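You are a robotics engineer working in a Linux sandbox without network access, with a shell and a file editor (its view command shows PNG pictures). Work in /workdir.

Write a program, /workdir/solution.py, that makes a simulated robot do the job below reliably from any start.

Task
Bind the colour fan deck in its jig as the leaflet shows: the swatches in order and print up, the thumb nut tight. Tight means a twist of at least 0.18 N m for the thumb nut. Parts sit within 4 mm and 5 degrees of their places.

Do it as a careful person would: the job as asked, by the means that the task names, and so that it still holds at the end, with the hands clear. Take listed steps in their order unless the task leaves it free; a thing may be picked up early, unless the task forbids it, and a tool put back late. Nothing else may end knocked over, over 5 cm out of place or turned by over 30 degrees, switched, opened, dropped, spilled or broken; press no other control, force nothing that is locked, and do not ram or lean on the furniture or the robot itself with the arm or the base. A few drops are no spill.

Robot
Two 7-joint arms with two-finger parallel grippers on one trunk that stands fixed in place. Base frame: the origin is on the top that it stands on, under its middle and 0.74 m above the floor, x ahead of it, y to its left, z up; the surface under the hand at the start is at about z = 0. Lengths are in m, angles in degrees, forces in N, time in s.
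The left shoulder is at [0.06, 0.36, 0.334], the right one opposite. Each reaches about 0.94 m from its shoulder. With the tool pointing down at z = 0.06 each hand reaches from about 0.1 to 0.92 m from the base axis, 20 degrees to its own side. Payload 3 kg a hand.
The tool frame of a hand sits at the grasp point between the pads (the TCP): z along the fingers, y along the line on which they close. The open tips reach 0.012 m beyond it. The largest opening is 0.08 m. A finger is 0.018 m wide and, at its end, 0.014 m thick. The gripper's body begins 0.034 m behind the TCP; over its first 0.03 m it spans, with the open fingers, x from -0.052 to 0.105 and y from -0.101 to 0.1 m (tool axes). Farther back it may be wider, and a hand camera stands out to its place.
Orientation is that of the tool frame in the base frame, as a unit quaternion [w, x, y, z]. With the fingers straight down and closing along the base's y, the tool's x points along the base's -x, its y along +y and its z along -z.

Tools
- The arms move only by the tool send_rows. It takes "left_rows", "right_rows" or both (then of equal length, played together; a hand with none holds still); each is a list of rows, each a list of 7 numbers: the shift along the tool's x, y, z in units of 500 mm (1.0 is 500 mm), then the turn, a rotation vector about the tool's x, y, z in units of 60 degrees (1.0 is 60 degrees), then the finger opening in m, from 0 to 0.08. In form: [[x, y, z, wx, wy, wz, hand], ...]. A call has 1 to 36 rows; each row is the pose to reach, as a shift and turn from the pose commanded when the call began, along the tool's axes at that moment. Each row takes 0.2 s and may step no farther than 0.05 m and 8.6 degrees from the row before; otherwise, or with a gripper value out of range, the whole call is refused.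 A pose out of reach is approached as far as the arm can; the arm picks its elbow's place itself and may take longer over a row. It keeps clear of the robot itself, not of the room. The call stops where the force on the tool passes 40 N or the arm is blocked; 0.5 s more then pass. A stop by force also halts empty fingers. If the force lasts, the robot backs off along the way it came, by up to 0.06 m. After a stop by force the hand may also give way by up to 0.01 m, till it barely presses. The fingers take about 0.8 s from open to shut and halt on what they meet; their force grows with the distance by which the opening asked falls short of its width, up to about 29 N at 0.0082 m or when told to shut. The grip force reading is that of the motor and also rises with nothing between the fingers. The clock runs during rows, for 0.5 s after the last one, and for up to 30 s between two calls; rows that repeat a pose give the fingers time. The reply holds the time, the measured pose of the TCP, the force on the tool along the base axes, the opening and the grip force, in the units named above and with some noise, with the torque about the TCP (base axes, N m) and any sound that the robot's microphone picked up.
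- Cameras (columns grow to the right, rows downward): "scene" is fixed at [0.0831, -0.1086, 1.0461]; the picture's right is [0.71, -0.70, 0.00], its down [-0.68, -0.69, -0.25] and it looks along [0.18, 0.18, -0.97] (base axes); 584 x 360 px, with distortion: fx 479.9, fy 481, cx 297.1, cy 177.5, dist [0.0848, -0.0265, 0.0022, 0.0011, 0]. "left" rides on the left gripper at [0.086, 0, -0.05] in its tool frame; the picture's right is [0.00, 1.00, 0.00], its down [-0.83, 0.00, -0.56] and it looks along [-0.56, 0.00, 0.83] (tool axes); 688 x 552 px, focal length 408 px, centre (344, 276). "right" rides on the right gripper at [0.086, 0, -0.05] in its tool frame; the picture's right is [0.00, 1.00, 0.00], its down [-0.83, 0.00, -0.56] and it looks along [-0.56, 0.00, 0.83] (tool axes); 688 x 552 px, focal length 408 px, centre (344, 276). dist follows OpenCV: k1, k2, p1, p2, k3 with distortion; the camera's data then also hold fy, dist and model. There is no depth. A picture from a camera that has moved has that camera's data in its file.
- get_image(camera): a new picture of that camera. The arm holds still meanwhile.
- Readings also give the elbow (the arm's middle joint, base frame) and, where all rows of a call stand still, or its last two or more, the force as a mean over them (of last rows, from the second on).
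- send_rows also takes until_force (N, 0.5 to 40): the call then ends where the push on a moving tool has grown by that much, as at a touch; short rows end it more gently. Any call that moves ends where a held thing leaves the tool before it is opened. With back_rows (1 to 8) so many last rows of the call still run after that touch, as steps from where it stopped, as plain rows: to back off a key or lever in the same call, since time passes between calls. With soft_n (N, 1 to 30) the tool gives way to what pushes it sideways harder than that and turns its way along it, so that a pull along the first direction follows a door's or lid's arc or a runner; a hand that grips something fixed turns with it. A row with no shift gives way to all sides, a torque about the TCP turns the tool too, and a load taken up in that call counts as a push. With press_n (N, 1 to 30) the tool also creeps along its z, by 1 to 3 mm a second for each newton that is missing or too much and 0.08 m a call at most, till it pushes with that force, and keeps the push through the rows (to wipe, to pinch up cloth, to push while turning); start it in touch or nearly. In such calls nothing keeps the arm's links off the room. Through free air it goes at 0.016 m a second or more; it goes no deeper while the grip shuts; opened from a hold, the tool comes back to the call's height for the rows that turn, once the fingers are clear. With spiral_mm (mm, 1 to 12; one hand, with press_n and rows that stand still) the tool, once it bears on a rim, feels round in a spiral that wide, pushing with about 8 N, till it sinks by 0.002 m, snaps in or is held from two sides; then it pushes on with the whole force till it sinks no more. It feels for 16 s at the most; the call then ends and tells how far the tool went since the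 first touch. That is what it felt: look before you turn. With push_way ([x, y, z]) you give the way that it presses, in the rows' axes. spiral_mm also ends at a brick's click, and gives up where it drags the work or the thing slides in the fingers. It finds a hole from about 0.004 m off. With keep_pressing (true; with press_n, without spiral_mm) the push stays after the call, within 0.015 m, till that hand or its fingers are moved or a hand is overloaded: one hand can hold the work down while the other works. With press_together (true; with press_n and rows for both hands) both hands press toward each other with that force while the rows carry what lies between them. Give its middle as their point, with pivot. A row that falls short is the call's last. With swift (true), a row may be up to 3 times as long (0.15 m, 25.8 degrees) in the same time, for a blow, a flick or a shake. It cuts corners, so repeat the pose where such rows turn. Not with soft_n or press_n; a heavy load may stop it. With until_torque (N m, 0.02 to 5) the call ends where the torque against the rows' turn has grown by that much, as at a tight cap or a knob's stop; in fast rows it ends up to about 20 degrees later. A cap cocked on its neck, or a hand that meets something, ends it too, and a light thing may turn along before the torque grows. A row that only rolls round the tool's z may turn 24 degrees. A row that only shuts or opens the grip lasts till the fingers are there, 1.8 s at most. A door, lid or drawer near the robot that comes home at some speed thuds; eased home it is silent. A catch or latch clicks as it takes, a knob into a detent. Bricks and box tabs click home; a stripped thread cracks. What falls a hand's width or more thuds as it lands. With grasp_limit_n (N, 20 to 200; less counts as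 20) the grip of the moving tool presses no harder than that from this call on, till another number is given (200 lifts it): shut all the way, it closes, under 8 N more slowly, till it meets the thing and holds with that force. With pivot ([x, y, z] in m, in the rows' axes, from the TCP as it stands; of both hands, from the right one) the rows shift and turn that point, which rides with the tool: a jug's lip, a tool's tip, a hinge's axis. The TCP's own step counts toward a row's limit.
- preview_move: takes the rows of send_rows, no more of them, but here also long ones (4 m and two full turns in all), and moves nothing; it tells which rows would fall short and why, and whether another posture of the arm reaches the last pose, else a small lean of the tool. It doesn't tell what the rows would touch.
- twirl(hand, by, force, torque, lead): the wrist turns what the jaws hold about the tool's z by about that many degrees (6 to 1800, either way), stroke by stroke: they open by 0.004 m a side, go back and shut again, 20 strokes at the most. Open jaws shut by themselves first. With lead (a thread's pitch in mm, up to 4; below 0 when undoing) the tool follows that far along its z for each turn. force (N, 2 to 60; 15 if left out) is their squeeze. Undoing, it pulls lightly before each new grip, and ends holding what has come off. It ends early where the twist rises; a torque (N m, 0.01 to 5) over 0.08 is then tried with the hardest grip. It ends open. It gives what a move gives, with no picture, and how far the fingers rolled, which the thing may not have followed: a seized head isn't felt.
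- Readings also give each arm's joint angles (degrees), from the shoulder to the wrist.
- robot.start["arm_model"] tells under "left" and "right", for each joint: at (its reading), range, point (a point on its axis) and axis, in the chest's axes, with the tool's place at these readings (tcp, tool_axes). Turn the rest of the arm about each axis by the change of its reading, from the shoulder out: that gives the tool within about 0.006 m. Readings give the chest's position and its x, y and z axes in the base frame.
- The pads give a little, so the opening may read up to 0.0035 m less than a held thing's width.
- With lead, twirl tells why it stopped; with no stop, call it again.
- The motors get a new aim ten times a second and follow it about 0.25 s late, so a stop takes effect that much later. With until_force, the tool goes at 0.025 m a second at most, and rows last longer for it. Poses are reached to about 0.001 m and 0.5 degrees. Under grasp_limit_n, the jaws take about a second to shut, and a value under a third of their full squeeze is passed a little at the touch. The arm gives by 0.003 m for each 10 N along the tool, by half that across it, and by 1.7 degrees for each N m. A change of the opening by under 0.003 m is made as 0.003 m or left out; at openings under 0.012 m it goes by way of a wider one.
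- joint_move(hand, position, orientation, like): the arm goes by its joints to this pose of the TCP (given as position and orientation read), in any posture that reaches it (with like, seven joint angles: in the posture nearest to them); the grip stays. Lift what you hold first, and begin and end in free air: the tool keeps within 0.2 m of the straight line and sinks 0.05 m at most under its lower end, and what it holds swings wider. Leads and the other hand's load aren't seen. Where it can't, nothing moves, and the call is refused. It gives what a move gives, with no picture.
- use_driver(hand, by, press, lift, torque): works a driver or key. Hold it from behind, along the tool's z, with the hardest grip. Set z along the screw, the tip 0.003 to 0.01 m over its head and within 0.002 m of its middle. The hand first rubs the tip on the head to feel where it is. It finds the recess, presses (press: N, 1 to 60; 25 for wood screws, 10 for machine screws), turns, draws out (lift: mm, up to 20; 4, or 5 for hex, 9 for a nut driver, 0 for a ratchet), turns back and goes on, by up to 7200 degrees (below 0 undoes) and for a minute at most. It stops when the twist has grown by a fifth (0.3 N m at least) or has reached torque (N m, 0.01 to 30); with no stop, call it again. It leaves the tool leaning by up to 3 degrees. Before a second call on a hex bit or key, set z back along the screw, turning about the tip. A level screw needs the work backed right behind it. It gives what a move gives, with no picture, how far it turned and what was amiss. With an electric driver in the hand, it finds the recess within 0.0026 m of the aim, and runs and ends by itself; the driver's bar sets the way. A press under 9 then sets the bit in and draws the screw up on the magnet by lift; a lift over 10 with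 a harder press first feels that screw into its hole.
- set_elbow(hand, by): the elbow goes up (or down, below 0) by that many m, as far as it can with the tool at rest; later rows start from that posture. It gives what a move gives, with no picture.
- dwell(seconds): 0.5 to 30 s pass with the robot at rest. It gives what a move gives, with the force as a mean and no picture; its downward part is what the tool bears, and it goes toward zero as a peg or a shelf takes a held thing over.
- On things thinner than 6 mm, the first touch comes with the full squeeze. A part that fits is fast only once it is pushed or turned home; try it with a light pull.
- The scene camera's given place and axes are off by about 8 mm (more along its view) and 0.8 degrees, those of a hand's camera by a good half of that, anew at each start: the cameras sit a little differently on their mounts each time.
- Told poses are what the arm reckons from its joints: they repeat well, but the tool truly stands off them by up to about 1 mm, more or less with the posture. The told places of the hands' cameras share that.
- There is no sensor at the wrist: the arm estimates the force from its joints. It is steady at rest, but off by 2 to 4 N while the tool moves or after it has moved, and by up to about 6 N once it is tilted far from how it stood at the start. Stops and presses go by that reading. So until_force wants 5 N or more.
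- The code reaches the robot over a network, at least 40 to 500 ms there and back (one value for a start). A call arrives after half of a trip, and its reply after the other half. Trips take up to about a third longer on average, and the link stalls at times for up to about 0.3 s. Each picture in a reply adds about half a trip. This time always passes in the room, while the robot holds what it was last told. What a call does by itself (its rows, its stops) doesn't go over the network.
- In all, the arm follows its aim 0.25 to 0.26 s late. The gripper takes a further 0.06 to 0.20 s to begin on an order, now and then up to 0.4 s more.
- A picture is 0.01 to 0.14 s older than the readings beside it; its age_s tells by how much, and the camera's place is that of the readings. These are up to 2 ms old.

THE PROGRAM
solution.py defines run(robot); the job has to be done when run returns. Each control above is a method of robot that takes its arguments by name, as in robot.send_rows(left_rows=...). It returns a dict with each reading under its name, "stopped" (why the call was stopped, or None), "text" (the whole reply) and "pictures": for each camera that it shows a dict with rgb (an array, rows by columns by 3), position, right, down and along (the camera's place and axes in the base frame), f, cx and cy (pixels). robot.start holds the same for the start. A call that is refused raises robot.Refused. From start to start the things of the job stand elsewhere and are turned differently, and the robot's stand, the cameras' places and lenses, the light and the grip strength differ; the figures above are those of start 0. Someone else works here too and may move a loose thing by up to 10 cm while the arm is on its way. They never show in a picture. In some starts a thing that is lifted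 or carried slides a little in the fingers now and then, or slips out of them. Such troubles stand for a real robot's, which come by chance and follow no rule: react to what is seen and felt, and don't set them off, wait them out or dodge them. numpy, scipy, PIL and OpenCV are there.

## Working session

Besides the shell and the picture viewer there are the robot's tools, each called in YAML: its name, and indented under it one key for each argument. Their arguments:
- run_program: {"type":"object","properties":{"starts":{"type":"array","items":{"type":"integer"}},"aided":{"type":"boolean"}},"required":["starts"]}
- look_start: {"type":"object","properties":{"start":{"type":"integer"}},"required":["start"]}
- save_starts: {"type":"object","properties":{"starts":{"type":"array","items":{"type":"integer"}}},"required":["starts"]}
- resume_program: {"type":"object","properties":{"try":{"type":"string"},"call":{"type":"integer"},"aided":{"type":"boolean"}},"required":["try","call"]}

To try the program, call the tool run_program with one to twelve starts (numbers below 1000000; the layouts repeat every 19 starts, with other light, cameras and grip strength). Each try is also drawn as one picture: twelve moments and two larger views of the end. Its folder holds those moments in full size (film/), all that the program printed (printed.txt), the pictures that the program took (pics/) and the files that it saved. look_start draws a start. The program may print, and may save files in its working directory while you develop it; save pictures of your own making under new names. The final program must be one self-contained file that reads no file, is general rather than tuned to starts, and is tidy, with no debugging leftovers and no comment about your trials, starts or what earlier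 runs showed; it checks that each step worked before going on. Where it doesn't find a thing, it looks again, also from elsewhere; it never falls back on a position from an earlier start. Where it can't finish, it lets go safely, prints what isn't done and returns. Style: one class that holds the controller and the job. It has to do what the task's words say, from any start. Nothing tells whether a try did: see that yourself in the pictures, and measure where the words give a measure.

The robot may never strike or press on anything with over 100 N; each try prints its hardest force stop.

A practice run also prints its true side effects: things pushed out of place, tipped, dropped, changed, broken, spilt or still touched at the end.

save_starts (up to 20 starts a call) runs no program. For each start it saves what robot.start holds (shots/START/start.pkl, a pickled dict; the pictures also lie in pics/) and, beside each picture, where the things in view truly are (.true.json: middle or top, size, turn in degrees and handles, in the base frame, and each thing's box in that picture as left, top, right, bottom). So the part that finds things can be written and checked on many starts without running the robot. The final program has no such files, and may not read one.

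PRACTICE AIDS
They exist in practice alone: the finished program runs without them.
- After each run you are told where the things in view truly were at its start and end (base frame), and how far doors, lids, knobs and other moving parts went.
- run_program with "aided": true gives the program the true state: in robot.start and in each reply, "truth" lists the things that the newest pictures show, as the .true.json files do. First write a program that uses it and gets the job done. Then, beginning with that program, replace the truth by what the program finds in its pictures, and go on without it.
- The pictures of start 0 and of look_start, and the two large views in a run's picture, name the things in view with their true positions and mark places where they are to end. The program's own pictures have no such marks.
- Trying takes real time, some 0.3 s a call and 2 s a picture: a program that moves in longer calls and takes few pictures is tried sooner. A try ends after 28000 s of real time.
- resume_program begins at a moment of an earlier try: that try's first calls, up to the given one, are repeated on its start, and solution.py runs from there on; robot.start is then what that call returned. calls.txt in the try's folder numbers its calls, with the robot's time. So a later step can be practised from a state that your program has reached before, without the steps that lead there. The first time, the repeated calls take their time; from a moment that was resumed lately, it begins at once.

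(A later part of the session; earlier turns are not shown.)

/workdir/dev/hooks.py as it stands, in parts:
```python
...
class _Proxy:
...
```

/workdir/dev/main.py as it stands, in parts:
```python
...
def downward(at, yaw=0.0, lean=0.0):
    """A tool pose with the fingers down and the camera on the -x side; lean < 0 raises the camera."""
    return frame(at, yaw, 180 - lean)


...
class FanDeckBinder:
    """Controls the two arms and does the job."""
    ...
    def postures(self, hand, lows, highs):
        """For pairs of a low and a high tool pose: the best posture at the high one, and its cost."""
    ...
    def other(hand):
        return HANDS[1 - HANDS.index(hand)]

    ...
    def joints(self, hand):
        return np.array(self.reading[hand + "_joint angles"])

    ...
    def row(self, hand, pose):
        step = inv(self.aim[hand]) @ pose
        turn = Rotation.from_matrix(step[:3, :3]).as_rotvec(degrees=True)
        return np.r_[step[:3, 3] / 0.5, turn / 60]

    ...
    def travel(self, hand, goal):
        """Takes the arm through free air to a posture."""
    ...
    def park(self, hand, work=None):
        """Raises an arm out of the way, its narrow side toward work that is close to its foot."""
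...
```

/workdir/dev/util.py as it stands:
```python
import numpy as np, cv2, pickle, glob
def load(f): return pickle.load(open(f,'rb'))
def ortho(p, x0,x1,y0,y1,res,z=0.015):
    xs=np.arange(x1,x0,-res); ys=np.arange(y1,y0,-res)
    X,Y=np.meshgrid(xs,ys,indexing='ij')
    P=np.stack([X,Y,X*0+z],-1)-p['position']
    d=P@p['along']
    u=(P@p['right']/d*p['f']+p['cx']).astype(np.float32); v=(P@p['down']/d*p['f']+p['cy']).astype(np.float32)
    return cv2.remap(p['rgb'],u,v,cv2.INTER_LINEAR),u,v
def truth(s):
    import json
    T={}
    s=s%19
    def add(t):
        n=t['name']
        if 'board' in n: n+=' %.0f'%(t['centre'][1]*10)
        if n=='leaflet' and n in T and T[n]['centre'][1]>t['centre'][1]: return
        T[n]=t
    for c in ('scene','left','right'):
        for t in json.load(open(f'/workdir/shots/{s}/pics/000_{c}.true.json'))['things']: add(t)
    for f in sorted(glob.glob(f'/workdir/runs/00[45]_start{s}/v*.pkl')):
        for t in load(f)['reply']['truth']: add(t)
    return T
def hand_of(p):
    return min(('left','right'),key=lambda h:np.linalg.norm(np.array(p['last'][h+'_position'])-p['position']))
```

```bash
cd /workdir/dev; cat hooks.py; cat build.py; cat ed.py l.sh v.sh replay.py offline.py t_survey.py; ls; ls ../runs
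```

```text
# ======================= development hooks (never in the final file) =======================
import pickle as _pk, time as _time, traceback as _tb, base64 as _b64, zlib as _zl
np.set_printoptions(suppress=True, linewidth=200)
_T = {}


def _log(*a):
    with open("log.txt", "a") as f:
        print(*a, file=f)


def _p(pose):
    e = Rotation.from_matrix(pose[:3, :3]).as_euler("ZYX", degrees=True)
    return "[%.1f %.1f %.1f | %.1f %.1f %.1f]" % (*(pose[:3, 3] * 1000), *e)


class _Proxy:
    def __init__(s, robot):
        s.r, s.n, s.start, s.Refused, s.clock = robot, 0, robot.start, robot.Refused, 0

    def __getattr__(s, name):
        def call(**kw):
            s.n += 1
            try:
                out = getattr(s.r, name)(**kw)
            except s.Refused as e:
                _log("   #%d %s REFUSED %s" % (s.n, name, e))
                raise
            for t in out.get("truth") or []:
                _T[t["name"]] = t
            s.clock = out.get("clock", s.clock)
            hand = kw.get("hand") or ("left" if "left_rows" in kw else "right")
            if name == "preview_move":
                if "fall short" in out["text"]:
                    _log("   #%d preview %s" % (s.n, out["text"][:300]))
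            elif name != "get_image":
                extra = {k: v for k, v in kw.items() if not k.endswith("rows") and k not in ("hand", "position", "orientation", "like")}
                _log("   #%d %.0fs %s %s %s at %s F %s op %.4f g %.0f %s %s" % (
                    s.n, s.clock, name[:5], hand[0], extra or "", (np.array(out[hand + "_position"]) * 1000).round(1), out[hand + "_force"],
                    out[hand + "_opening"], out[hand + "_grip_force"], ("STOP " + out["stopped"][:110]) if out["stopped"] else "",
                    [l for l in out["text"].split("\n") if "sound" in l or "heard" in l] or ""))
                if name == "twirl" or "spiral_mm" in kw or "press_n" in kw or "until_torque" in kw:
                    _log("      TEXT", " / ".join(l for l in out["text"].split("\n") if not l.startswith(("left_", "right_", "chest", "clock")))[:700], out[hand + "_wrist_torque"])
            return out
        return call


def _wrap(name, after=None, before=None):
    old = getattr(FanDeckBinder, name)

    def new(self, *a, **k):
        if before:
            before(self, *a, **k)
        try:
            out = old(self, *a, **k)
        except Setback as e:
            if not getattr(e, "logged", 0):
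                e.logged = 1
                _log("SETBACK in", name, e)
            raise
        if after:
            after(self, out, *a, **k)
        return out
    setattr(FanDeckBinder, name, new)


def _state(self):
    st = {k: v for k, v in self.__dict__.items() if k != "robot"}
    for p in self.parts:
        if p.done:
            p.view = None
    return _zl.compress(_pk.dumps(st), 1)


def _light(self):
    keep = [(p, p.view) for p in self.parts]
    for p in self.parts:
        p.view = None
    clutter, self.clutter = self.clutter, None
    out = _state(self)
    self.clutter = clutter
    for p, v in keep:
        p.view = v
    return out


def _looked(self, view, hand):
    view.n = self.robot.n
    cv2.imwrite("v%04d.png" % view.n, np.uint8(np.clip(view.rgb / self.gain[hand], 0, 255).round())[..., ::-1])
    _pk.dump(({k: (np.packbits(v > 0) if k == "clear" else v) for k, v in view.__dict__.items() if k != "rgb"}, _light(self), dict(_T)), open("v%04d.pkl" % view.n, "wb"))
    _log("   #%d look %s" % (view.n, hand))


def _fitted(self, out, thing, guess, views, spread, *a):
    pose, share = out
    true = ""
    if thing.name in _T:
        t = _T[thing.name]
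        mid = carry(pose, (MIDDLE if thing.shape in ("strip", "cover") else 0, 0, -THICKNESS[thing.shape] / 2))
        true = "vs truth %s" % ((mid - t["centre"]) * 1000).round(1)
    _log("  fit %s v%s %s share %.2f moved %.1f mm %.1f deg %s" % (thing.name, [v.n for v in views], _p(pose), share, gap(pose, guess)[0] * 1000, gap(pose, guess)[1], true))


def _mark(self, part):
    _log("== install", part.name, "call", self.robot.n, "clock", self.robot.clock, "real %.0f cpu %.0f" % (_time.time() - _T0, _time.process_time()))
    open("state%04d.bin" % self.robot.n, "wb").write(_state(self))


def _step(name):
    def before(self, *a, **k):
        _log(" -", name, *[getattr(x, "name", x) for x in a if isinstance(x, (str, SimpleNamespace)) and not hasattr(x, "rgb")], "call", self.robot.n)
        if name in ("screw_on",):
            open("state%04d.bin" % self.robot.n, "wb").write(_state(self))
    return before


_wrap("look", _looked)
_wrap("fit", _fitted)
_wrap("install", None, _mark)
_wrap("choose_grasp", lambda s, o, *a: _log("  grasp", o[0], _p(o[1]), "slot", None if o[2] is None else _p(o[2])))
_wrap("calibrate", lambda s, o, h: _log("  calibrated", h, _p(s.mount_error[h])))
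_wrap("remeasure_in_hand", lambda s, o, h, *a: _log("  in hand", _p(s.held[h].in_hand)))
for _n in _STEPS:
    if hasattr(FanDeckBinder, _n):
        _wrap(_n, None, _step(_n))


def run(robot):
    global _T0
    _T0 = _time.time()
    proxy = _Proxy(robot)
    try:
        if _RESUME:
            b = FanDeckBinder.__new__(FanDeckBinder)
            b.__dict__.update(_pk.loads(_zl.decompress(_b64.b64decode(_RESUME))))
            b.robot = proxy
            if not hasattr(b, "frontier"):
                b.frontier = np.full(312, 0.5)
            proxy.n = _CALL
            _resumed(b)
        else:
            FanDeckBinder(proxy).run()
    except BaseException:
        _log(_tb.format_exc())
        print("CRASH", _tb.format_exc()[-300:])
    _log("END calls", proxy.n, "clock", proxy.clock, "real %.0f cpu %.0f" % (_time.time() - _T0, _time.process_time()))
#!/usr/bin/env python3
"""build.py [run call [extra.py]] : solution.py = main.py + hooks (+ resumed state)"""
import sys, base64
a=sys.argv[1:]
src=open('/workdir/dev/main.py').read()
head='\n\n_STEPS = "survey inspect search grip lift bring_over set_down lower tighten confirm give_up check_deck put_aside turn_over".split()\n'
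if len(a)>=2:
    head+='_RESUME = %r\n_CALL = %d\n'%(base64.b64encode(open(f'/workdir/runs/{a[0]}/state{int(a[1]):04d}.bin','rb').read()).decode(),int(a[1]))
    head+='def _resumed(b):\n    FanDeckBinder.prepare = lambda s: None\n    b.run()\n'
else: head+='_RESUME = None\n'
out=src+head+open('/workdir/dev/hooks.py').read()
if len(a) in (1,3): out+='\n'+open(a[-1]).read()
open('/workdir/solution.py','w').write(out)
compile(out,'solution.py','exec')
F='/workdir/dev/main.py'
s=open(F).read()
def rep(a,b):
    global s
    assert s.count(a)==1,(s.count(a),a)
    s=s.replace(a,b)
def between(a,b,new):
    global s
    i=s.index(a); j=s.index(b,i+1); s=s[:i]+new+s[j:]
def save():
    compile(s,F,'exec'); open(F,'w').write(s)
#!/bin/bash
# l.sh run from to : log between call numbers, shortened
awk -v a=$2 -v b=$3 '/^   #/{n=substr($1,2)+0} n>=a && n<=b' /workdir/runs/$1/log.txt | grep -v -E "^ - park|look (left|right)$" | sed -E "s/'until_force': /uf/; s/send_ //; s/ +/ /g; s/STOP stopped in row/STOP/; s/the force on the tool changed.*/FORCE/; s/ swatch//; s/vs truth/T/" | cut -c1-${4:-170}
#!/bin/bash
# v.sh run cols scale n1 n2 ... : montage of logged views
d=/workdir/runs/$1; c=$2; s=$3; shift 3; f=""
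for n in "$@"; do f="$f $d/v$(printf %04d $n).png"; done
python3 /workdir/dev/mont.py /tmp/a.png $c $s $f
import sys, zlib, pickle, glob; sys.path.insert(0,'/workdir/dev')
import numpy as np, cv2
import main; from main import *
from mont import mont
np.set_printoptions(suppress=True, linewidth=200, precision=3)
def P(pose):
    e = Rotation.from_matrix(pose[:3, :3]).as_euler("ZYX", degrees=True)
    return "[%.1f %.1f %.1f | %.1f %.1f %.1f]" % (*(pose[:3, 3] * 1000), *e)
def get(run, n):
    d,st,T=pickle.load(open(f'/workdir/runs/{run}/v{n:04d}.pkl','rb'))
    b=FanDeckBinder.__new__(FanDeckBinder); b.__dict__.update(pickle.loads(zlib.decompress(st))); b.T=T
    v=SimpleNamespace(**d); v.rgb=np.float32(cv2.imread(f'/workdir/runs/{run}/v{n:04d}.png')[...,::-1])*b.gain[v.hand]
    v.clear=np.float32(np.unpackbits(v.clear)[:v.rgb.shape[0]*v.rgb.shape[1]].reshape(v.rgb.shape[:2]))
    return b,v
def views(run, *ns): return [get(run,n)[1] for n in ns]
def numbers(run): return sorted(int(f[-8:-4]) for f in glob.glob(f'/workdir/runs/{run}/v????.pkl'))
def state(run,n):
    b=FanDeckBinder.__new__(FanDeckBinder); b.__dict__.update(pickle.loads(zlib.decompress(open(f'/workdir/runs/{run}/state{n:04d}.bin','rb').read()))); return b
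def draw(b,v,items,scale=2,reach=3,crop=None):
    im=cv2.resize(np.uint8(np.clip(v.rgb,0,255))[...,::-1],None,fx=scale,fy=scale,interpolation=cv2.INTER_CUBIC).copy(); allp=[]
    for thing,pose in items:
        pts=b.outline(thing.shape,(inv(pose)@b.camera(v))[:3,3])[0]
        px=(b.project(v,carry(pose,pts))+.5)*scale-.5; allp.append(px)
        for p in px: cv2.circle(im,tuple(np.int32(p*8)),8,(0,255,0),-1,cv2.LINE_AA,3)
        e=b.find_edges(thing,pose,v,b.visible(thing,v),reach)
        if e is not None:
            for p in (e.pixels+.5)*scale-.5: cv2.circle(im,tuple(np.int32(p*8)),8,(0,0,255),-1,cv2.LINE_AA,3)
    if crop:
        c=np.concatenate(allp).mean(0).astype(int); im=cv2.copyMakeBorder(im,crop,crop,crop,crop,0)[c[1]:c[1]+2*crop,c[0]:c[0]+2*crop]
    return im
import sys; sys.path.insert(0,'/workdir/dev')
from util import *
import main; from main import *
TT=pickle.load(open('/workdir/dev/truth.pkl','rb'))
class Fake:
    def __init__(s,st): s.start=load(f'/workdir/shots/{st}/start.pkl')
    def get_image(s,camera): return {'pictures':{camera:s.pic}}
def surveyed(st):
    r=Fake(st); b=FanDeckBinder(r); V=[]
    P=[load(f) for f in sorted(glob.glob(f'/workdir/runs/00[45]_start{st}/v*over.pkl'))]
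    for i in (2,1,3,4,0):
        r.pic=P[i]; V.append(b.look(hand_of(P[i])))
    return b,V
from offline import *
import time
for st in map(int,sys.argv[1:]):
    t=time.time(); b,V=surveyed(st); b.note_places(V); T=TT[st]; out=[]
    j=np.array(T['sign arch']['centre'][:2])+(-0.144,0.439)
    out.append('jig %s %.1f'%(((b.jig.pose[:2,3]-j)*1000).round(),yaw_of(b.jig.pose)))
    for p in b.parts:
        if p.pose is None: out.append(p.name+' MISSING'); continue
        e=norm(b.middle(p)[:2]-T[p.name]['centre'][:2])*1000; a=0 if p.shape in RINGS else (yaw_of(p.pose)-T[p.name]['yaw']-90+180)%360-180
        out.append('%.0f'%e if e<13 and abs(a)<4 else f'{p.name} BAD {e:.0f} {a:.0f}')
    print(st,' '.join(out),'rings',[len(b.sightings(p,V)) for p in b.parts[-2:]],'%.0fs'%(time.time()-t))
base.py
build.py
ed.py
fix0r.npy
hooks.py
l.sh
log.sh
main.py
mont.py
offline.py
replay.py
show.sh
t.py
t_survey.py
truth.pkl
util.py
v.sh
vis.py
x_body.py
x_nut.py
x_nut2.py
x_touch.py
002_start1
003_start0
004_start0
004_start1
004_start2
004_start3
004_start4
004_start5
004_start6
004_start7
004_start8
004_start9
005_start10
005_start11
005_start12
005_start13
005_start14
005_start15
005_start16
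005_start17
005_start18
006_start0
007_start0
008_start0
009_start0
010_start0
010_start19
011_start0
012_start0
013_start0
013_start4
014_start0
015_start0
016_start0
017_start1
017_start2
017_start3
017_start4
```

```bash
cd /workdir; ls runs/017_start1 | head -20; ls runs/017_start1/film; ls runs/*.png 2>/dev/null | tail; python3 -c "
import pickle
T=pickle.load(open('dev/truth.pkl','rb'))
print(type(T)); k=list(T)[1]; print(T[k])"
```

```text
calls.txt
film
film.png
log.txt
pics
printed.txt
solution.py
state0063.bin
state0103.bin
state0128.bin
state0259.bin
state0287.bin
state0315.bin
state0365.bin
state0393.bin
v0004.pkl
v0004.png
v0007.pkl
v0007.png
v0010.pkl
00_0s.png
01_24s.png
02_55s.png
03_107s.png
04_136s.png
05_170s.png
06_211s.png
07_266s.png
08_334s.png
09_464s.png
10_577s.png
11_692s.png
<class 'dict'>
{'back cover': {'name': 'back cover', 'centre': [0.132, -0.098, 0.031], 'size': [0.04, 0.125, 0.061], 'yaw': -120.0, 'tilt': 0, 'foot_top_z': [0.0, 0.061]}, 'purple swatch': {'name': 'purple swatch', 'centre': [0.373, 0.059, 0.016], 'size': [0.04, 0.125, 0.004], 'yaw': -90.0, 'tilt': 0, 'foot_top_z': [0.014, 0.018]}, 'blue swatch': {'name': 'blue swatch', 'centre': [0.214, -0.32, 0.016], 'size': [0.04, 0.125, 0.004], 'yaw': -91.0, 'tilt': 0, 'foot_top_z': [0.014, 0.018]}, 'teal swatch': {'name': 'teal swatch', 'centre': [0.212, 0.133, 0.016], 'size': [0.04, 0.125, 0.004], 'yaw': 90.0, 'tilt': 0, 'foot_top_z': [0.014, 0.018]}, 'green swatch': {'name': 'green swatch', 'centre': [0.374, -0.323, 0.016], 'size': [0.04, 0.125, 0.004], 'yaw': -91.0, 'tilt': 0, 'foot_top_z': [0.014, 0.018]}, 'yellow swatch': {'name': 'yellow swatch', 'centre': [0.214, -0.017, 0.016], 'size': [0.04, 0.125, 0.004], 'yaw': -90.0, 'tilt': 0, 'foot_top_z': [0.014, 0.018]}, 'orange swatch':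 {'name': 'orange swatch', 'centre': [0.372, 0.134, 0.016], 'size': [0.04, 0.125, 0.004], 'yaw': -90.0, 'tilt': 0, 'foot_top_z': [0.014, 0.018]}, 'red swatch': {'name': 'red swatch', 'centre': [0.213, -0.395, 0.016], 'size': [0.04, 0.125, 0.004], 'yaw': 89.0, 'tilt': 0, 'foot_top_z': [0.014, 0.018]}, 'pink swatch': {'name': 'pink swatch', 'centre': [0.213, 0.058, 0.016], 'size': [0.04, 0.125, 0.004], 'yaw': -90.0, 'tilt': 0, 'foot_top_z': [0.014, 0.018]}, 'front cover': {'name': 'front cover', 'centre': [0.376, -0.248, 0.016], 'size': [0.04, 0.125, 0.004], 'yaw': -91.0, 'tilt': 0, 'foot_top_z': [0.014, 0.018]}, 'thumb nut': {'name': 'thumb nut', 'centre': [0.483, -0.401, 0.007], 'size': [0.027, 0.027, 0.013], 'yaw': 16.0, 'tilt': 0, 'foot_top_z': [0.0, 0.013]}, 'leaflet': {'name': 'leaflet', 'centre': [0.566, -0.118, 0.133], 'size': [0.42, 0.193, 0.265], 'yaw': -91.0, 'tilt': 0, 'foot_top_z': [0.0, 0.265]}, 'ribbed drying board -3': {'name': 'ribbed drying board', 'centre': [0.294, -0.321, 0.007], 'size': [0.224, 0.27, 0.014], 'yaw': -91.0, 'tilt': 0, 'foot_top_z': [0.0, 0.014]}, 'ribbed drying board 1': {'name': 'ribbed drying board', 'centre': [0.293, 0.058, 0.007], 'size': [0.224, 0.27, 0.014], 'yaw': -90.0, 'tilt': 0, 'foot_top_z': [0.0, 0.014]}, 'orange tester pot': {'name': 'orange tester pot', 'centre': [0.354, -0.491, 0.026], 'size': [0.041, 0.041, 0.052], 'yaw': -120.0, 'tilt': 0, 'foot_top_z': [0.0, 0.052]}, 'sign arch': {'name': 'sign arch', 'centre': [0.429, -0.57, 0.048], 'size': [0.17, 0.019, 0.08], 'yaw': -90.0, 'tilt': 0, 'foot_top_z': [0.008, 0.088]}, 'spacer collar': {'name': 'spacer collar', 'centre': [0.113, -0.024, 0.005], 'size': [0.019, 0.019, 0.009], 'yaw': -31.0, 'tilt': 0, 'foot_top_z': [0.0, 0.009]}, 'green tester pot': {'name': 'green tester pot',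 'centre': [0.272, -0.491, 0.026], 'size': [0.041, 0.041, 0.052], 'yaw': -105.0, 'tilt': 0, 'foot_top_z': [0.0, 0.052]}, 'arch holder': {'name': 'arch holder', 'centre': [0.445, -0.57, 0.011], 'size': [0.2, 0.064, 0.021], 'yaw': -90.0, 'tilt': 0, 'foot_top_z': [0.0, 0.021]}}
```

```bash
cd /workdir; grep -n -E "STOP|REFUSED|SETBACK|== |preview|grasp" runs/017_start1/log.txt | cut -c1-260 | head -120
```

```text
161:== install back cover call 63 clock 103.7 real 112 cpu 23
177:  grasp left [0.0 0.0 50.0 | 150.0 -40.0 180.0] slot None
231:== install purple swatch call 103 clock 167.8 real 167 cpu 25
232:  grasp left [38.0 0.0 5.0 | 180.0 0.0 180.0] slot None
279:== install blue swatch call 128 clock 203.4 real 205 cpu 26
280:  grasp left [65.0 0.0 5.0 | -0.0 0.0 180.0] slot [421.0 60.0 17.9 | -179.6 0.0 0.0]
282:   #130 joint_move REFUSED it found no way there; nothing moved
284:   #132 joint_move REFUSED it found no way there; nothing moved
286:   #134 joint_move REFUSED it found no way there; nothing moved
288:   #136 joint_move REFUSED it found no way there; nothing moved
303:  grasp left [47.0 0.0 5.0 | -0.0 0.0 180.0] slot [326.0 59.3 17.9 | 0.4 0.0 0.0]
305:   #148 joint_move REFUSED it found no way there; nothing moved
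306:   #149 234s joint l  at [626.4 -91.2 432.8] F [-0.3, -3.2, -1.1] op 0.0799 g 0 STOP stopped (left hand): the force on the tool passed its limit at 51 N (the readings are from after the stop); th 
321:  grasp left [65.0 0.0 6.7 | 180.0 -20.0 180.0] slot None
324:   #162 preview left hand would fall short: row 2 (row 2: the arm would meet the robot's body; short by 0.044 m and 0.0 degrees; no clear posture reaches the last pose from here; it does with the tool turned by [-14.0, 0.0, 5.0] degrees about the base axes
339:  grasp left [47.0 0.0 5.0 | -0.0 0.0 180.0] slot [326.0 59.3 17.9 | 0.4 0.0 0.0]
341:   #174 joint_move REFUSED it found no way there; nothing moved
343:   #176 joint_move REFUSED it found no way there; nothing moved
345:   #178 joint_move REFUSED it found no way there; nothing moved
347:   #180 joint_move REFUSED it found no way there; nothing moved
362:  grasp left [65.0 0.0 6.7 | 180.0 -20.0 180.0] slot None
365:   #193 preview left hand would fall short: row 2 (row 2: the arm would meet the robot's body; short by 0.044 m and 0.0 degrees; no clear posture reaches the last pose from here; it does with the tool turned by [-14.0, 0.0, 5.0] degrees about the base axes
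380:  grasp left [65.0 0.0 6.0 | -0.0 10.0 180.0] slot [421.0 60.0 17.9 | -179.6 0.0 0.0]
409:   #222 334s send_ l {'until_force': 8} at [356.3  56.9  44.2] F [0.3, -0.5, 4.4] op 0.0392 g 37 STOP stopped in row 16 (left hand): the force on the tool changed by as much as was asked; the commanded pose now l 
422:  grasp left [47.0 0.0 5.0 | 180.0 0.0 180.0] slot None
472:== install teal swatch call 259 clock 396.4 real 377 cpu 37
473:  grasp right [38.0 0.0 6.0 | 180.0 -10.0 180.0] slot None
524:== install green swatch call 287 clock 439.6 real 427 cpu 38
525:  grasp left [38.0 0.0 5.0 | 180.0 0.0 180.0] slot None
575:== install yellow swatch call 315 clock 480.8 real 472 cpu 39
576:  grasp left [47.0 0.0 8.6 | 180.0 0.0 180.0] slot None
594:   #327 498s send_ l  at [213.8 -16.9 121.7] F [-0.8, -0.2, 1.0] op 0.0063 g 0 STOP stopped in row 4 (left hand): the held thing left the tool; the commanded pose is now the measured one ['heard: thud']
595:SETBACK in lift the yellow swatch is not between the fingers
610:  grasp right [38.0 0.0 9.6 | 180.0 -10.0 180.0] slot None
661:== install orange swatch call 365 clock 555.2 real 540 cpu 45
662:  grasp left [38.0 0.0 8.6 | 180.0 0.0 180.0] slot None
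712:== install red swatch call 393 clock 596.3 real 582 cpu 46
713:  grasp left [56.0 0.0 6.0 | 180.0 10.0 180.0] slot None
715:   #395 joint_move REFUSED it found no way there; nothing moved
717:   #397 joint_move REFUSED it found no way there; nothing moved
719:   #399 joint_move REFUSED it found no way there; nothing moved
721:   #401 joint_move REFUSED it found no way there; nothing moved
728:   #405 joint_move REFUSED it found no way there; nothing moved
729:   #406 620s joint l  at [ 655.4 -225.4  422.4] F [-14.2, 3.1, 0.1] op 0.0799 g 0 STOP stopped (left hand): the force on the tool passed its limit at 79 N (the readings are from after the stop); th 
730:SETBACK in inspect the left arm was stopped on its way
737:   #410 joint_move REFUSED it found no way there; nothing moved
739:   #412 joint_move REFUSED it found no way there; nothing moved
741:   #414 joint_move REFUSED it found no way there; nothing moved
742:   #415 630s joint l  at [ 656.6 -134.5  551.9] F [-2.2, -0.9, 2.1] op 0.0799 g 0 STOP stopped (left hand): the force on the tool passed its limit at 52 N (the readings are from after the stop); th 
743:SETBACK in inspect the left arm was stopped on its way
750:   #419 joint_move REFUSED it found no way there; nothing moved
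753:   #422 joint_move REFUSED it found no way there; nothing moved
755:   #424 joint_move REFUSED it found no way there; nothing moved
757:   #426 joint_move REFUSED it found no way there; nothing moved
758:SETBACK in inspect the left arm finds no way
766:   #431 joint_move REFUSED it found no way there; nothing moved
767:   #432 652s joint l  at [ 658.2 -101.5  401.4] F [-5.6, -0.1, -0.6] op 0.0799 g 0 STOP stopped (left hand): the force on the tool passed its limit at 59 N (the readings are from after the stop); th 
768:SETBACK in inspect the left arm was stopped on its way
775:   #436 joint_move REFUSED it found no way there; nothing moved
776:   #437 658s joint l  at [666.5   4.9 615.8] F [2.0, -1.5, 0.7] op 0.0799 g 0 STOP stopped (left hand): the force on the tool passed its limit at 68 N (the readings are from after the stop); th 
777:SETBACK in inspect the left arm was stopped on its way
784:   #441 joint_move REFUSED it found no way there; nothing moved
786:   #443 joint_move REFUSED it found no way there; nothing moved
787:   #444 668s joint l  at [579.9  -3.9 348.2] F [0.0, 0.3, 1.6] op 0.0799 g 0 STOP stopped (left hand): the arm was blocked (hand on something outside); the commanded pose is now the measured o 
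788:SETBACK in inspect the left arm was stopped on its way
795:   #448 joint_move REFUSED it found no way there; nothing moved
797:   #450 joint_move REFUSED it found no way there; nothing moved
799:   #452 joint_move REFUSED it found no way there; nothing moved
800:   #453 679s joint l  at [ 581.1 -220.5  350.1] F [-0.5, -0.5, 2.8] op 0.0799 g 0 STOP stopped (left hand): the arm was blocked; the commanded pose is now the measured one 
801:SETBACK in inspect the left arm was stopped on its way
808:   #457 joint_move REFUSED it found no way there; nothing moved
810:   #459 joint_move REFUSED it found no way there; nothing moved
812:   #461 joint_move REFUSED it found no way there; nothing moved
813:   #462 689s joint l  at [683.9 126.1 847.2] F [-0.6, -1.6, -2.9] op 0.0799 g 0 STOP stopped (left hand): the force on the tool passed its limit at 185 N (the readings are from after the stop); t 
814:SETBACK in inspect the left arm was stopped on its way
816:   #463 690s joint l  at [683.4  97.2 827.2] F [-1.3, -3.8, -2.2] op 0.0795 g 0 STOP stopped (left hand): the force on the tool passed its limit at 40 N (the readings are from after the stop); th 
817:SETBACK in search the left arm was stopped on its way
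818:SETBACK in install the red swatch could not be fitted
```

View /workdir/runs/017_start1/film.png

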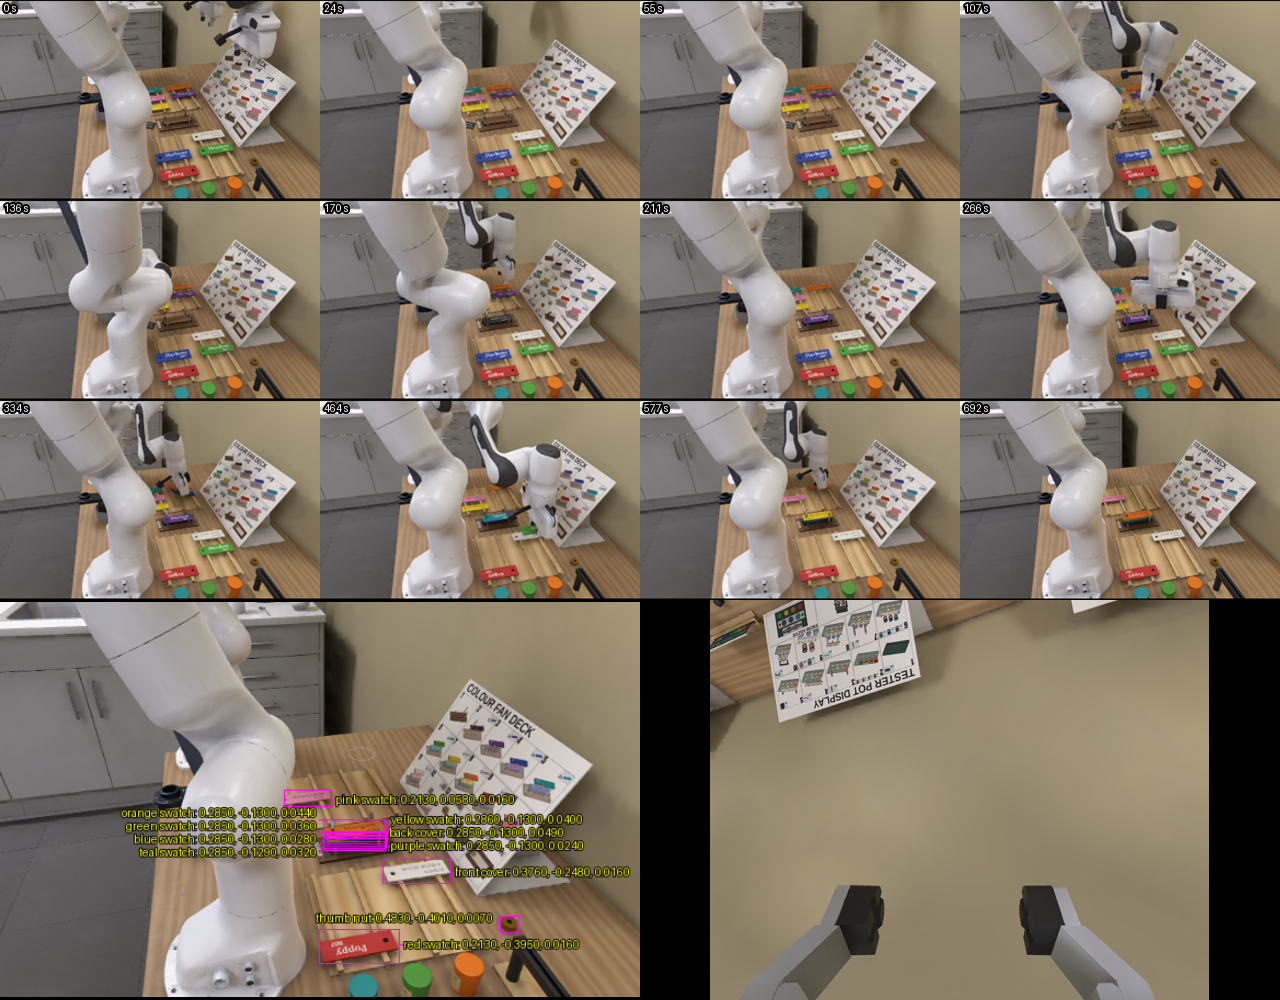

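```bash
cd /workdir; sed -n 126,140p runs/017_start1/calls.txt | cut -c1-400; dev/l.sh 017_start1 128 138 220;  dev/l.sh 017_start1 158 163 420; dev/l.sh 017_start1 200 226 220; dev/l.sh 017_start1 393 407 220
```

```text
126 201.2 s send_rows
127 203.4 s send_rows
128 203.6 s get_image
129 206.7 s joint_move
130 208.9 s joint_move
131 211.1 s joint_move
132 213.4 s joint_move
133 217.3 s joint_move
134 219.0 s send_rows
135 219.2 s get_image
136 221.2 s joint_move
137 222.3 s send_rows
138 222.5 s get_image
139 224.5 s joint_move
140 225.8 s joint_move
 fit jig v[128] [285.0 -130.0 -0.0 | -0.3 -0.0 0.0] share 0.72 moved 0.5 mm 0.2 deg 
 fit jig v[128] [285.0 -130.0 -0.0 | -0.3 -0.0 0.0] share 0.72 moved 0.5 mm 0.2 deg 
 fit purple v[128] [237.6 -129.7 26.1 | -0.1 -0.0 -0.1] share 0.95 moved 0.4 mm 0.3 deg T [0.1 0.3 0.1]
== install blue call 128 clock 203.4 real 205 cpu 26
 grasp left [65.0 0.0 5.0 | -0.0 0.0 180.0] slot [421.0 60.0 17.9 | -179.6 0.0 0.0]
 #129 207s joint r at [ 373.6 -288. 834.4] F [0.9, -1.2, -0.7] op 0.0799 g 0 
 #130 joint_move REFUSED it found no way there; nothing moved
 #131 209s joint l at [623.4 155.9 501.1] F [1.8, -3.3, -1.4] op 0.0522 g 0 
 #132 joint_move REFUSED it found no way there; nothing moved
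 #133 211s joint l at [610.8 168.9 622.7] F [0.5, -4.7, -3.0] op 0.0522 g 0 
 #134 joint_move REFUSED it found no way there; nothing moved
 #135 213s joint l at [601.3 173. 588.8] F [-1.4, -4.0, -0.3] op 0.0522 g 0 
 #136 joint_move REFUSED it found no way there; nothing moved
 - search blue call 136
 #137 217s joint l at [ 294.4 -321.1 291.1] F [-0.7, 1.0, 1.3] op 0.0522 g 0 
 #138 219s l at [ 294.5 -321. 291.1] F [-0.6, 1.0, 1.4] op 0.0799 g 0 
 #158 246s l at [ 229.8 -309.5 172.8] F [0.8, -1.1, -0.2] op 0.0799 g 0 
 fit blue v[155, 159] [167.4 -318.1 18.5 | -1.1 0.3 0.2] share 1.00 moved 0.9 mm 1.2 deg T [0.9 0.9 0.3]
 grasp left [65.0 0.0 6.7 | 180.0 -20.0 180.0] slot None
 #160 249s joint l at [ 297.4 -296.1 172.6] F [-2.3, -2.6, 0.0] op 0.0799 g 0 
 #161 250s joint l at [ 231.5 -319.2 118.7] F [2.0, 1.1, 3.1] op 0.0799 g 0 
 #162 preview left hand would fall short: row 2 (row 2: the arm would meet the robot's body; short by 0.044 m and 0.0 degrees; no clear posture reaches the last pose from here; it does with the tool turned by [-14.0, 0.0, 5.0] degrees about the base axes)
 - search blue call 162
 #163 252s joint l at [ 295.6 -319.8 290.6] F [-0.1, 1.8, 1.6] op 0.0799 g 0 
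 #200 297s joint l at [ 286.6 -303.8 162.3] F [-0.7, 0.0, 1.4] op 0.0799 g 0 
 #201 299s joint l at [ 229.9 -310.5 172.7] F [1.4, 1.5, -0.1] op 0.0799 g 0 
 #202 300s l at [ 230.1 -310.2 172.7] F [1.3, 1.5, -0.6] op 0.0799 g 0 
 fit blue v[199, 203] [167.6 -318.1 19.0 | -1.2 0.5 0.0] share 1.00 moved 1.3 mm 1.2 deg T [1. 1. 0.6]
 grasp left [65.0 0.0 6.0 | -0.0 10.0 180.0] slot [421.0 60.0 17.9 | -179.6 0.0 0.0]
 #204 304s joint l at [ 275.1 -283.1 160.6] F [-0.9, -0.7, 0.6] op 0.0799 g 0 
 #205 308s joint l at [ 232.5 -318.9 118.4] F [-0.2, 0.3, 2.0] op 0.0799 g 0 
 - grip left blue call 206
 #207 310s l at [ 232.6 -318.9 118.4] F [-0.2, 0.3, 1.9] op 0.0481 g 0 
 fit blue v[208] [167.6 -318.2 18.2 | -1.2 -0.0 -0.2] share 0.92 moved 0.8 mm 0.5 deg T [1.1 0.8 0.3]
 #209 314s l {uf8} at [ 236. -319.6 44. ] F [-1.7, -1.6, 1.2] op 0.0481 g 0 
 fit blue v[210] [167.3 -318.3 18.3 | -1.2 0.2 -0.0] share 1.00 moved 0.3 mm 0.2 deg T [0.8 0.8 0.1]
 fit blue v[208, 210] [167.4 -318.2 18.3 | -1.2 0.1 -0.2] share 0.96 moved 0.1 mm 0.1 deg T [0.9 0.8 0.2]
 #211 316s l at [ 235.1 -319.5 39.1] F [0.1, -0.7, 0.4] op 0.0481 g 0 
 #212 317s l {uf8} at [ 232.6 -319.3 24. ] F [0.9, -1.4, 2.3] op 0.0481 g 0 
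 fit blue v[213] [167.1 -318.1 18.2 | -1.2 0.1 -0.0] share 0.80 moved 0.4 mm 0.2 deg T [0.5 1. 0.1]
 fit blue v[208, 210, 213] [167.5 -318.2 18.3 | -1.2 0.0 0.1] share 0.89 moved 0.1 mm 0.3 deg T [1. 0.8 0.3]
 #214 320s l at [ 232.7 -319.3 24.2] F [0.8, -1.3, 2.7] op 0.0389 g 37 
 - lift left call 214
 #215 321s l at [ 232.6 -319.7 43.7] F [0.8, -2.5, -4.7] op 0.0389 g 37 
 #216 323s l at [ 232.5 -319.5 118. ] F [1.3, -1.1, -0.6] op 0.0392 g 37 
 - set_down left call 216
 - bring_over left call 216
 #217 326s joint l at [ 323.3 -177.7 150.5] F [-0.4, -2.0, 0.0] op 0.0392 g 37 
 #218 329s joint l at [355.8 57.1 118. ] F [0.9, -2.4, -0.6] op 0.0392 g 37 
 #220 330s l at [355.8 57. 117.9] F [1.1, -2.4, -0.5] op 0.0392 g 37 
 fit blue v[221] [420.7 59.4 112.0 | -179.9 0.0 -0.1] share 0.00 moved 0.0 mm 0.0 deg T [1.2 1.3 7. ]
 fit blue v[221] [422.9 52.1 112.3 | -176.3 -2.7 -3.2] share 0.29 moved 7.6 mm 5.4 deg T [ 3.4 -8.8 9.5]
 in hand [-63.2 1.9 17.3 | 0.2 10.2 -179.7]
 #222 334s l {uf8} at [356.3 56.9 44.2] F [0.3, -0.5, 4.4] op 0.0392 g 37 STOP 16 (left hand): FORCE
 #223 336s l at [356.3 56.9 44.2] F [0.2, -0.7, 4.1] op 0.0522 g 0 
 #224 338s l at [356. 56.9 114.1] F [1.2, -2.6, -3.5] op 0.0522 g 0 
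 - inspect blue call 224
 #225 340s joint l at [613.3 274. 483.3] F [-0.5, -3.1, -2.0] op 0.0522 g 0 
 #226 342s joint l at [362.3 469.7 834.4] F [-1.7, -2.5, -1.4] op 0.0522 g 0 
 fit jig v[393] [285.1 -129.4 -0.0 | -0.0 -0.0 0.0] share 0.80 moved 0.1 mm 0.0 deg 
 fit jig v[393] [285.1 -129.4 -0.0 | -0.0 -0.0 0.0] share 0.80 moved 0.1 mm 0.0 deg 
 fit orange v[393] [237.9 -128.8 46.0 | -0.1 -0.0 -0.1] share 0.81 moved 0.8 mm 0.2 deg T [ 0.4 1.1 -0. ]
== install red call 393 clock 596.3 real 582 cpu 46
 grasp left [56.0 0.0 6.0 | 180.0 10.0 180.0] slot None
 #394 603s joint l at [ 324. -331.3 168.5] F [-1.9, -0.3, -1.0] op 0.0518 g 0 
 #395 joint_move REFUSED it found no way there; nothing moved
 #396 605s joint l at [ 536.4 -326.6 379. ] F [0.0, 0.3, 2.3] op 0.0518 g 0 
 #397 joint_move REFUSED it found no way there; nothing moved
 #398 608s joint l at [ 602.7 -235.8 361.1] F [0.7, -1.6, 0.6] op 0.0518 g 0 
 #399 joint_move REFUSED it found no way there; nothing moved
 #400 610s joint l at [ 503.1 -187.6 276.7] F [2.0, -2.2, 2.0] op 0.0518 g 0 
 #401 joint_move REFUSED it found no way there; nothing moved
 - search red call 401
 #402 615s joint l at [ 274.8 -343.7 291.2] F [1.3, 2.0, 1.8] op 0.0518 g 0 
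 #403 617s l at [ 275.1 -343.7 290.7] F [1.6, 1.6, 1.7] op 0.0799 g 0 
 fit red v[404] [166.3 -392.0 18.8 | -1.2 -0.0 0.0] share 0.99 moved 1.3 mm 1.2 deg T [0.8 2.1 0.8]
 - inspect red call 404
 #405 joint_move REFUSED it found no way there; nothing moved
 #406 620s joint l at [ 655.4 -225.4 422.4] F [-14.2, 3.1, 0.1] op 0.0799 g 0 STOP stopped (left hand): the force on the tool passed its limit at 79 N (the readings are from after the stop); th 
SETBACK in inspect the left arm was stopped on its way
 - search red call 406
 #407 622s joint l at [ 274.2 -343.5 290.8] F [2.1, 2.3, 4.0] op 0.0799 g 0 
```

```bash
cd /workdir/dev; python3 -c "
import pickle, numpy as np
T=pickle.load(open('truth.pkl','rb'))
for k in sorted(T):
    t=T[k]; j=np.array(t['sign arch']['centre'][:2])+(-0.144,0.439) if 'sign arch' in t else None
    near=[]
    for n,v in t.items():
        if 'swatch' in n or 'cover' in n or 'nut' in n or 'collar' in n:
            c=np.array(v['centre'][:2]); d=min(np.hypot(c[0]-.06,c[1]-s*.36) for s in (1,-1))
            if d<0.24: near.append('%s(%.2f,%.2f|%d) %.2f'%(n.split()[0],c[0],c[1],v['yaw']+90,d))
    print(k,j,'; '.join(near))
"
python3 -c "
import pickle
s=pickle.load(open('/workdir/shots/1/start.pkl','rb')); print(s['arm_model']['left']); print(s['arm_model']['right'])"
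```

```text
0 [ 0.335 -0.031] teal(0.20,0.23|181) 0.19
1 [ 0.285 -0.131] blue(0.21,-0.32|-1) 0.16; red(0.21,-0.40|179) 0.16
2 [0.335 0.369] back(0.23,0.34|114) 0.17; yellow(0.25,0.50|16) 0.24; spacer(0.22,0.40|-2) 0.16; thumb(0.06,0.15|7) 0.21
3 [ 0.335 -0.131] blue(0.29,-0.32|0) 0.23; teal(0.19,0.17|171) 0.23; red(0.29,-0.39|180) 0.23
4 [ 0.335 -0.031] teal(0.21,0.24|180) 0.20; red(0.26,-0.30|179) 0.21
5 [ 0.335 -0.131] blue(0.26,-0.33|4) 0.21; teal(0.15,0.14|176) 0.23; red(0.27,-0.40|184) 0.21
6 [0.335 0.019] teal(0.23,0.30|198) 0.18; pink(0.25,0.23|18) 0.23; thumb(0.14,-0.21|45) 0.16
7 [ 0.335 -0.081] teal(0.23,0.21|188) 0.23; red(0.29,-0.34|177) 0.23; thumb(0.16,-0.26|136) 0.14
8 [0.285 0.069] teal(0.26,0.38|176) 0.20; yellow(0.24,0.23|-4) 0.23; pink(0.25,0.30|-4) 0.20; thumb(0.14,0.15|139) 0.22; spacer(0.05,0.21|160) 0.15
9 [ 0.335 -0.131] back(0.18,-0.24|43) 0.17; blue(0.25,-0.32|0) 0.20; red(0.25,-0.40|180) 0.20
10 [ 0.335 -0.131] back(0.19,-0.24|32) 0.18; blue(0.24,-0.32|-2) 0.18; red(0.23,-0.39|178) 0.18
11 [ 0.335 -0.081] blue(0.26,-0.28|1) 0.21; teal(0.22,0.18|179) 0.24; red(0.26,-0.35|181) 0.20
12 [ 0.335 -0.081] blue(0.24,-0.28|-2) 0.20; red(0.24,-0.35|178) 0.18; teal(0.20,0.22|179) 0.20
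13 [ 0.335 -0.031] blue(0.23,-0.22|-4) 0.23; red(0.23,-0.29|176) 0.18
14 [ 0.335 -0.031] blue(0.24,-0.22|-1) 0.23; teal(0.24,0.27|173) 0.20; red(0.24,-0.30|179) 0.19; pink(0.23,0.19|-7) 0.24
15 [0.335 0.019] blue(0.15,-0.14|-10) 0.24; teal(0.19,0.29|180) 0.15; red(0.13,-0.21|170) 0.17; pink(0.19,0.22|0) 0.19
16 [ 0.335 -0.131] back(0.27,-0.24|-41) 0.24; blue(0.24,-0.33|0) 0.18; red(0.24,-0.40|180) 0.18
17 [ 0.335 -0.131] blue(0.25,-0.32|0) 0.20; red(0.25,-0.39|180) 0.20
18 [ 0.285 -0.031] blue(0.25,-0.23|1) 0.23; teal(0.17,0.25|173) 0.15; red(0.25,-0.30|181) 0.20; pink(0.16,0.17|-7) 0.21
{'at': [46.88, -11.35, -13.96, 127.01, -3.07, 64.01, 34.55], 'range': [[-164.0, 164.0], [-99.0, 99.0], [-164.0, 164.0], [6.0, 174.0], [-164.0, 164.0], [-33.0, 179.0], [-209.0, 119.0]], 'point': [[0.06, 0.36, 0.0], [0.06, 0.36, 0.0], [0.0175, 0.4054, 0.3099], [0.0857, 0.3617, 0.3256], [0.4023, 0.1492, 0.2317], [0.4023, 0.1492, 0.2317], [0.475, 0.0994, 0.1248]], 'axis': [[0.0, 0.0, -1.0], [0.73, 0.6835, 0.0], [0.1346, -0.1437, -0.9804], [0.5468, 0.8359, -0.0475], [-0.7409, 0.5095, 0.4375], [0.5668, 0.8238, 0.0006], [-0.0011, 0.0, 1.0]], 'slides': [False, False, False, False, False, False, False], 'tcp': [0.4751, 0.0994, 0.0248], 'tool_axes': [[-1.0, -0.0004, -0.0011], [-0.0004, 1.0, 0.0], [0.0011, 0.0, -1.0]]}
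{'at': [5.98, -23.64, 8.14, 142.05, 3.71, 61.42, 11.68], 'range': [[-164.0, 164.0], [-99.0, 99.0], [-164.0, 164.0], [6.0, 174.0], [-164.0, 164.0], [-33.0, 179.0], [-209.0, 119.0]], 'point': [[0.06, -0.36, 0.0], [0.06, -0.36, 0.0], [-0.066, -0.3732, 0.2895], [0.0072, -0.3538, 0.3223], [0.3749, -0.2724, 0.2109], [0.3749, -0.2724, 0.2109], [0.4611, -0.2546, 0.104]], 'axis': [[0.0, 0.0, 1.0], [-0.1042, 0.9946, 0.0], [-0.3988, -0.0418, 0.9161], [-0.2322, 0.971, -0.0568], [0.8601, 0.1777, -0.4782], [-0.2023, 0.9793, 0.0], [0.0001, 0.0, -1.0]], 'slides': [False, False, False, False, False, False, False], 'tcp': [0.4611, -0.2546, 0.004], 'tool_axes': [[-1.0, 0.0002, -0.0001], [0.0002, 1.0, 0.0], [0.0001, 0.0, -1.0]]}
```

```bash
cd /workdir/dev; cat > x_reach.py <<'EOF'
def run(robot):
    proxy = _Proxy(robot)
    b = FanDeckBinder(proxy)
    rng = np.random.default_rng(1)
    out = []
    b.frontier[:] = 0.5
    def probe(hand, foot, n, yaw0, bearings):
        for i in range(n):
            bearing = np.radians(rng.uniform(*bearings))
            d = np.array([np.cos(bearing), np.sin(bearing), 0])
            z = rng.choice([0.012, 0.024, 0.06, 0.118, 0.17])
            yaw, lean = yaw0 + rng.uniform(-50, 50), rng.choice([0, 0, 0, -10, -20, -35, 10])
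            a = downward(np.r_[foot, z] + 0.30 * d, yaw, lean)
            e = downward(np.r_[foot, z] + 0.06 * d, yaw, lean)
            rows = [[*b.row(hand, p).tolist(), 0.05] for p in (a, e)]
            t0 = _time.time()
            text = robot.preview_move(**{hand + "_rows": rows})["text"]
            out.append(dict(hand=hand, q=b.joints(hand), other=b.joints(b.other(hand)), a=a, e=e, text=text, dt=_time.time() - t0))
        _pk.dump(out, open("reach.pkl", "wb"))
    try:
        b.park("right", np.array([0.25, -0.36, 0]))
        for yaw0 in (0, -90, 180, 90):
            p = downward((0.36, -0.30, 0.2), yaw0)
            b.travel("left", b.postures("left", [p], [p])[0][0])
            probe("left", np.array([0.06, -0.36]), 40, yaw0, (-20, 60))
        for yaw0 in (90, 180, -90, 0):
            p = downward((0.38, 0.30, 0.2), yaw0)
            b.travel("left", b.postures("left", [p], [p])[0][0])
            probe("left", np.array([0.06, 0.36]), 25, yaw0, (-70, 20))
            probe("left", np.array([-0.01, 0.0]), 10, yaw0, (-30, 40))
    except BaseException:
        print(_tb.format_exc())
EOF
./build.py x_reach.py
```

```text
(no output)
```

run_program:
  starts: [0]
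  aided: true

```text
start 0: the program ran to its end; ended at 50 s after 310 calls; force stops 0; side effects: none; picture: runs/018_start0/film.png
truly, at the start (base frame, m): back cover middle [0.391, 0.036, 0.044], turned -124.0 degrees; purple swatch middle [0.363, 0.155, 0.016], turned -89.0 degrees; blue swatch middle [0.297, -0.227, 0.016], turned -84.0 degrees; teal swatch middle [0.202, 0.227, 0.016], turned 91.0 degrees; green swatch middle [0.456, -0.209, 0.016], turned -84.0 degrees; yellow swatch middle [0.205, 0.077, 0.016], turned -89.0 degrees; orange swatch middle [0.362, 0.23, 0.016], turned -89.0 degrees; red swatch middle [0.305, -0.301, 0.016], turned 96.0 degrees; pink swatch middle [0.203, 0.152, 0.016], turned -89.0 degrees; front cover middle [0.448, -0.135, 0.016], turned -84.0 degrees; spacer collar middle [0.332, 0.31, 0.005], turned -29.0 degrees; thumb nut middle [0.464, -0.284, 0.012], turned 96.0 degrees; leaflet middle [0.638, -0.011, 0.133], turned -91.0 degrees; ribbed drying board middle [0.283, 0.153, 0.007], turned -89.0 degrees; ribbed drying board middle [0.376, -0.218, 0.007], turned -84.0 degrees
truly, at the end (base frame, m): back cover middle [0.391, 0.036, 0.044], turned -124.0 degrees; purple swatch middle [0.363, 0.155, 0.016], turned -89.0 degrees; blue swatch middle [0.297, -0.227, 0.016], turned -84.0 degrees; teal swatch middle [0.202, 0.227, 0.016], turned 91.0 degrees; green swatch middle [0.456, -0.209, 0.016], turned -84.0 degrees; yellow swatch middle [0.205, 0.077, 0.016], turned -89.0 degrees; orange swatch middle [0.362, 0.23, 0.016], turned -89.0 degrees; red swatch middle [0.305, -0.301, 0.016], turned 96.0 degrees; pink swatch middle [0.203, 0.152, 0.016], turned -89.0 degrees; front cover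 middle [0.448, -0.135, 0.016], turned -84.0 degrees; spacer collar middle [0.332, 0.31, 0.005], turned -29.0 degrees; thumb nut middle [0.464, -0.284, 0.012], turned 96.0 degrees; ribbed drying board middle [0.283, 0.153, 0.007], turned -89.0 degrees; leaflet middle [0.638, -0.011, 0.133], turned -91.0 degrees
```

```bash
cd /workdir/dev; cat > t_reach.py <<'EOF'
from offline import *
import re, collections
np.set_printoptions(suppress=True, linewidth=200, precision=3)
D=pickle.load(open('/workdir/runs/018_start0/reach.pkl','rb'))
print(len(D), np.mean([d['dt'] for d in D]))
print(collections.Counter(re.sub(r'-?[\d.]+','#',d['text']) for d in D).most_common(30))
EOF
python3 t_reach.py | cut -c1-6000
```

```text
300 0.24811028639475505
[("left hand would fall short: row # (row #: the arm would meet the robot's body; short by # m and # degrees; no clear posture reaches the last pose from here)", 141), ('left hand would fall short: row # (row #: the arm would meet the other arm; short by # m and # degrees; no clear posture reaches the last pose from here)', 58), ('left hand would fall short: row #, # (row #: the arm is stretched; short by # m and # degrees; no clear posture reaches the last pose from here)', 28), ('left hand would fall short: row # (row #: joint # at its end (# is at the shoulder); short by # m and # degrees; no clear posture reaches the last pose from here)', 23), ('left hand would fall short: row # (row #: joint #, # at its end (# is at the shoulder); short by # m and # degrees; no clear posture reaches the last pose from here)', 20), ("left hand would fall short: row #, # (row #: the arm would meet the robot's body; short by # m and # degrees; no clear posture reaches the last pose from here)", 9), ('left hand would fall short: row #, # (row #: joint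 # at its end (# is at the shoulder); short by # m and # degrees; no clear posture reaches the last pose from here)', 7), ('every row is in reach', 5), ("left hand would fall short: row # (row #: the arm would meet the robot's body; short by # m and # degrees; no clear posture reaches the last pose from here; it does with the tool turned by [#, #, #] degrees about the base axes)", 4), ('left hand would fall short: row #, # (row #: joint #, # at its end (# is at the shoulder); short by # m and # degrees; no clear posture reaches the last pose from here)', 2), ('left hand would fall short: row #, # (row #: joint #, # at its end (# is at the shoulder); short by # m and # degrees; no clear posture reaches the last pose from here; it does with the tool turned by [#, #, #] degrees about the base axes)', 1), ('left hand would fall short: row # (row #: joint #, #, # at its end (# is at the shoulder); short by # m and # degrees; no clear posture reaches the last pose from here)', 1), ("left hand would fall short: row # (row #: the arm would meet the robot's body; short by # m and # degrees; another posture of the arm reaches the last pose)", 1)]
```

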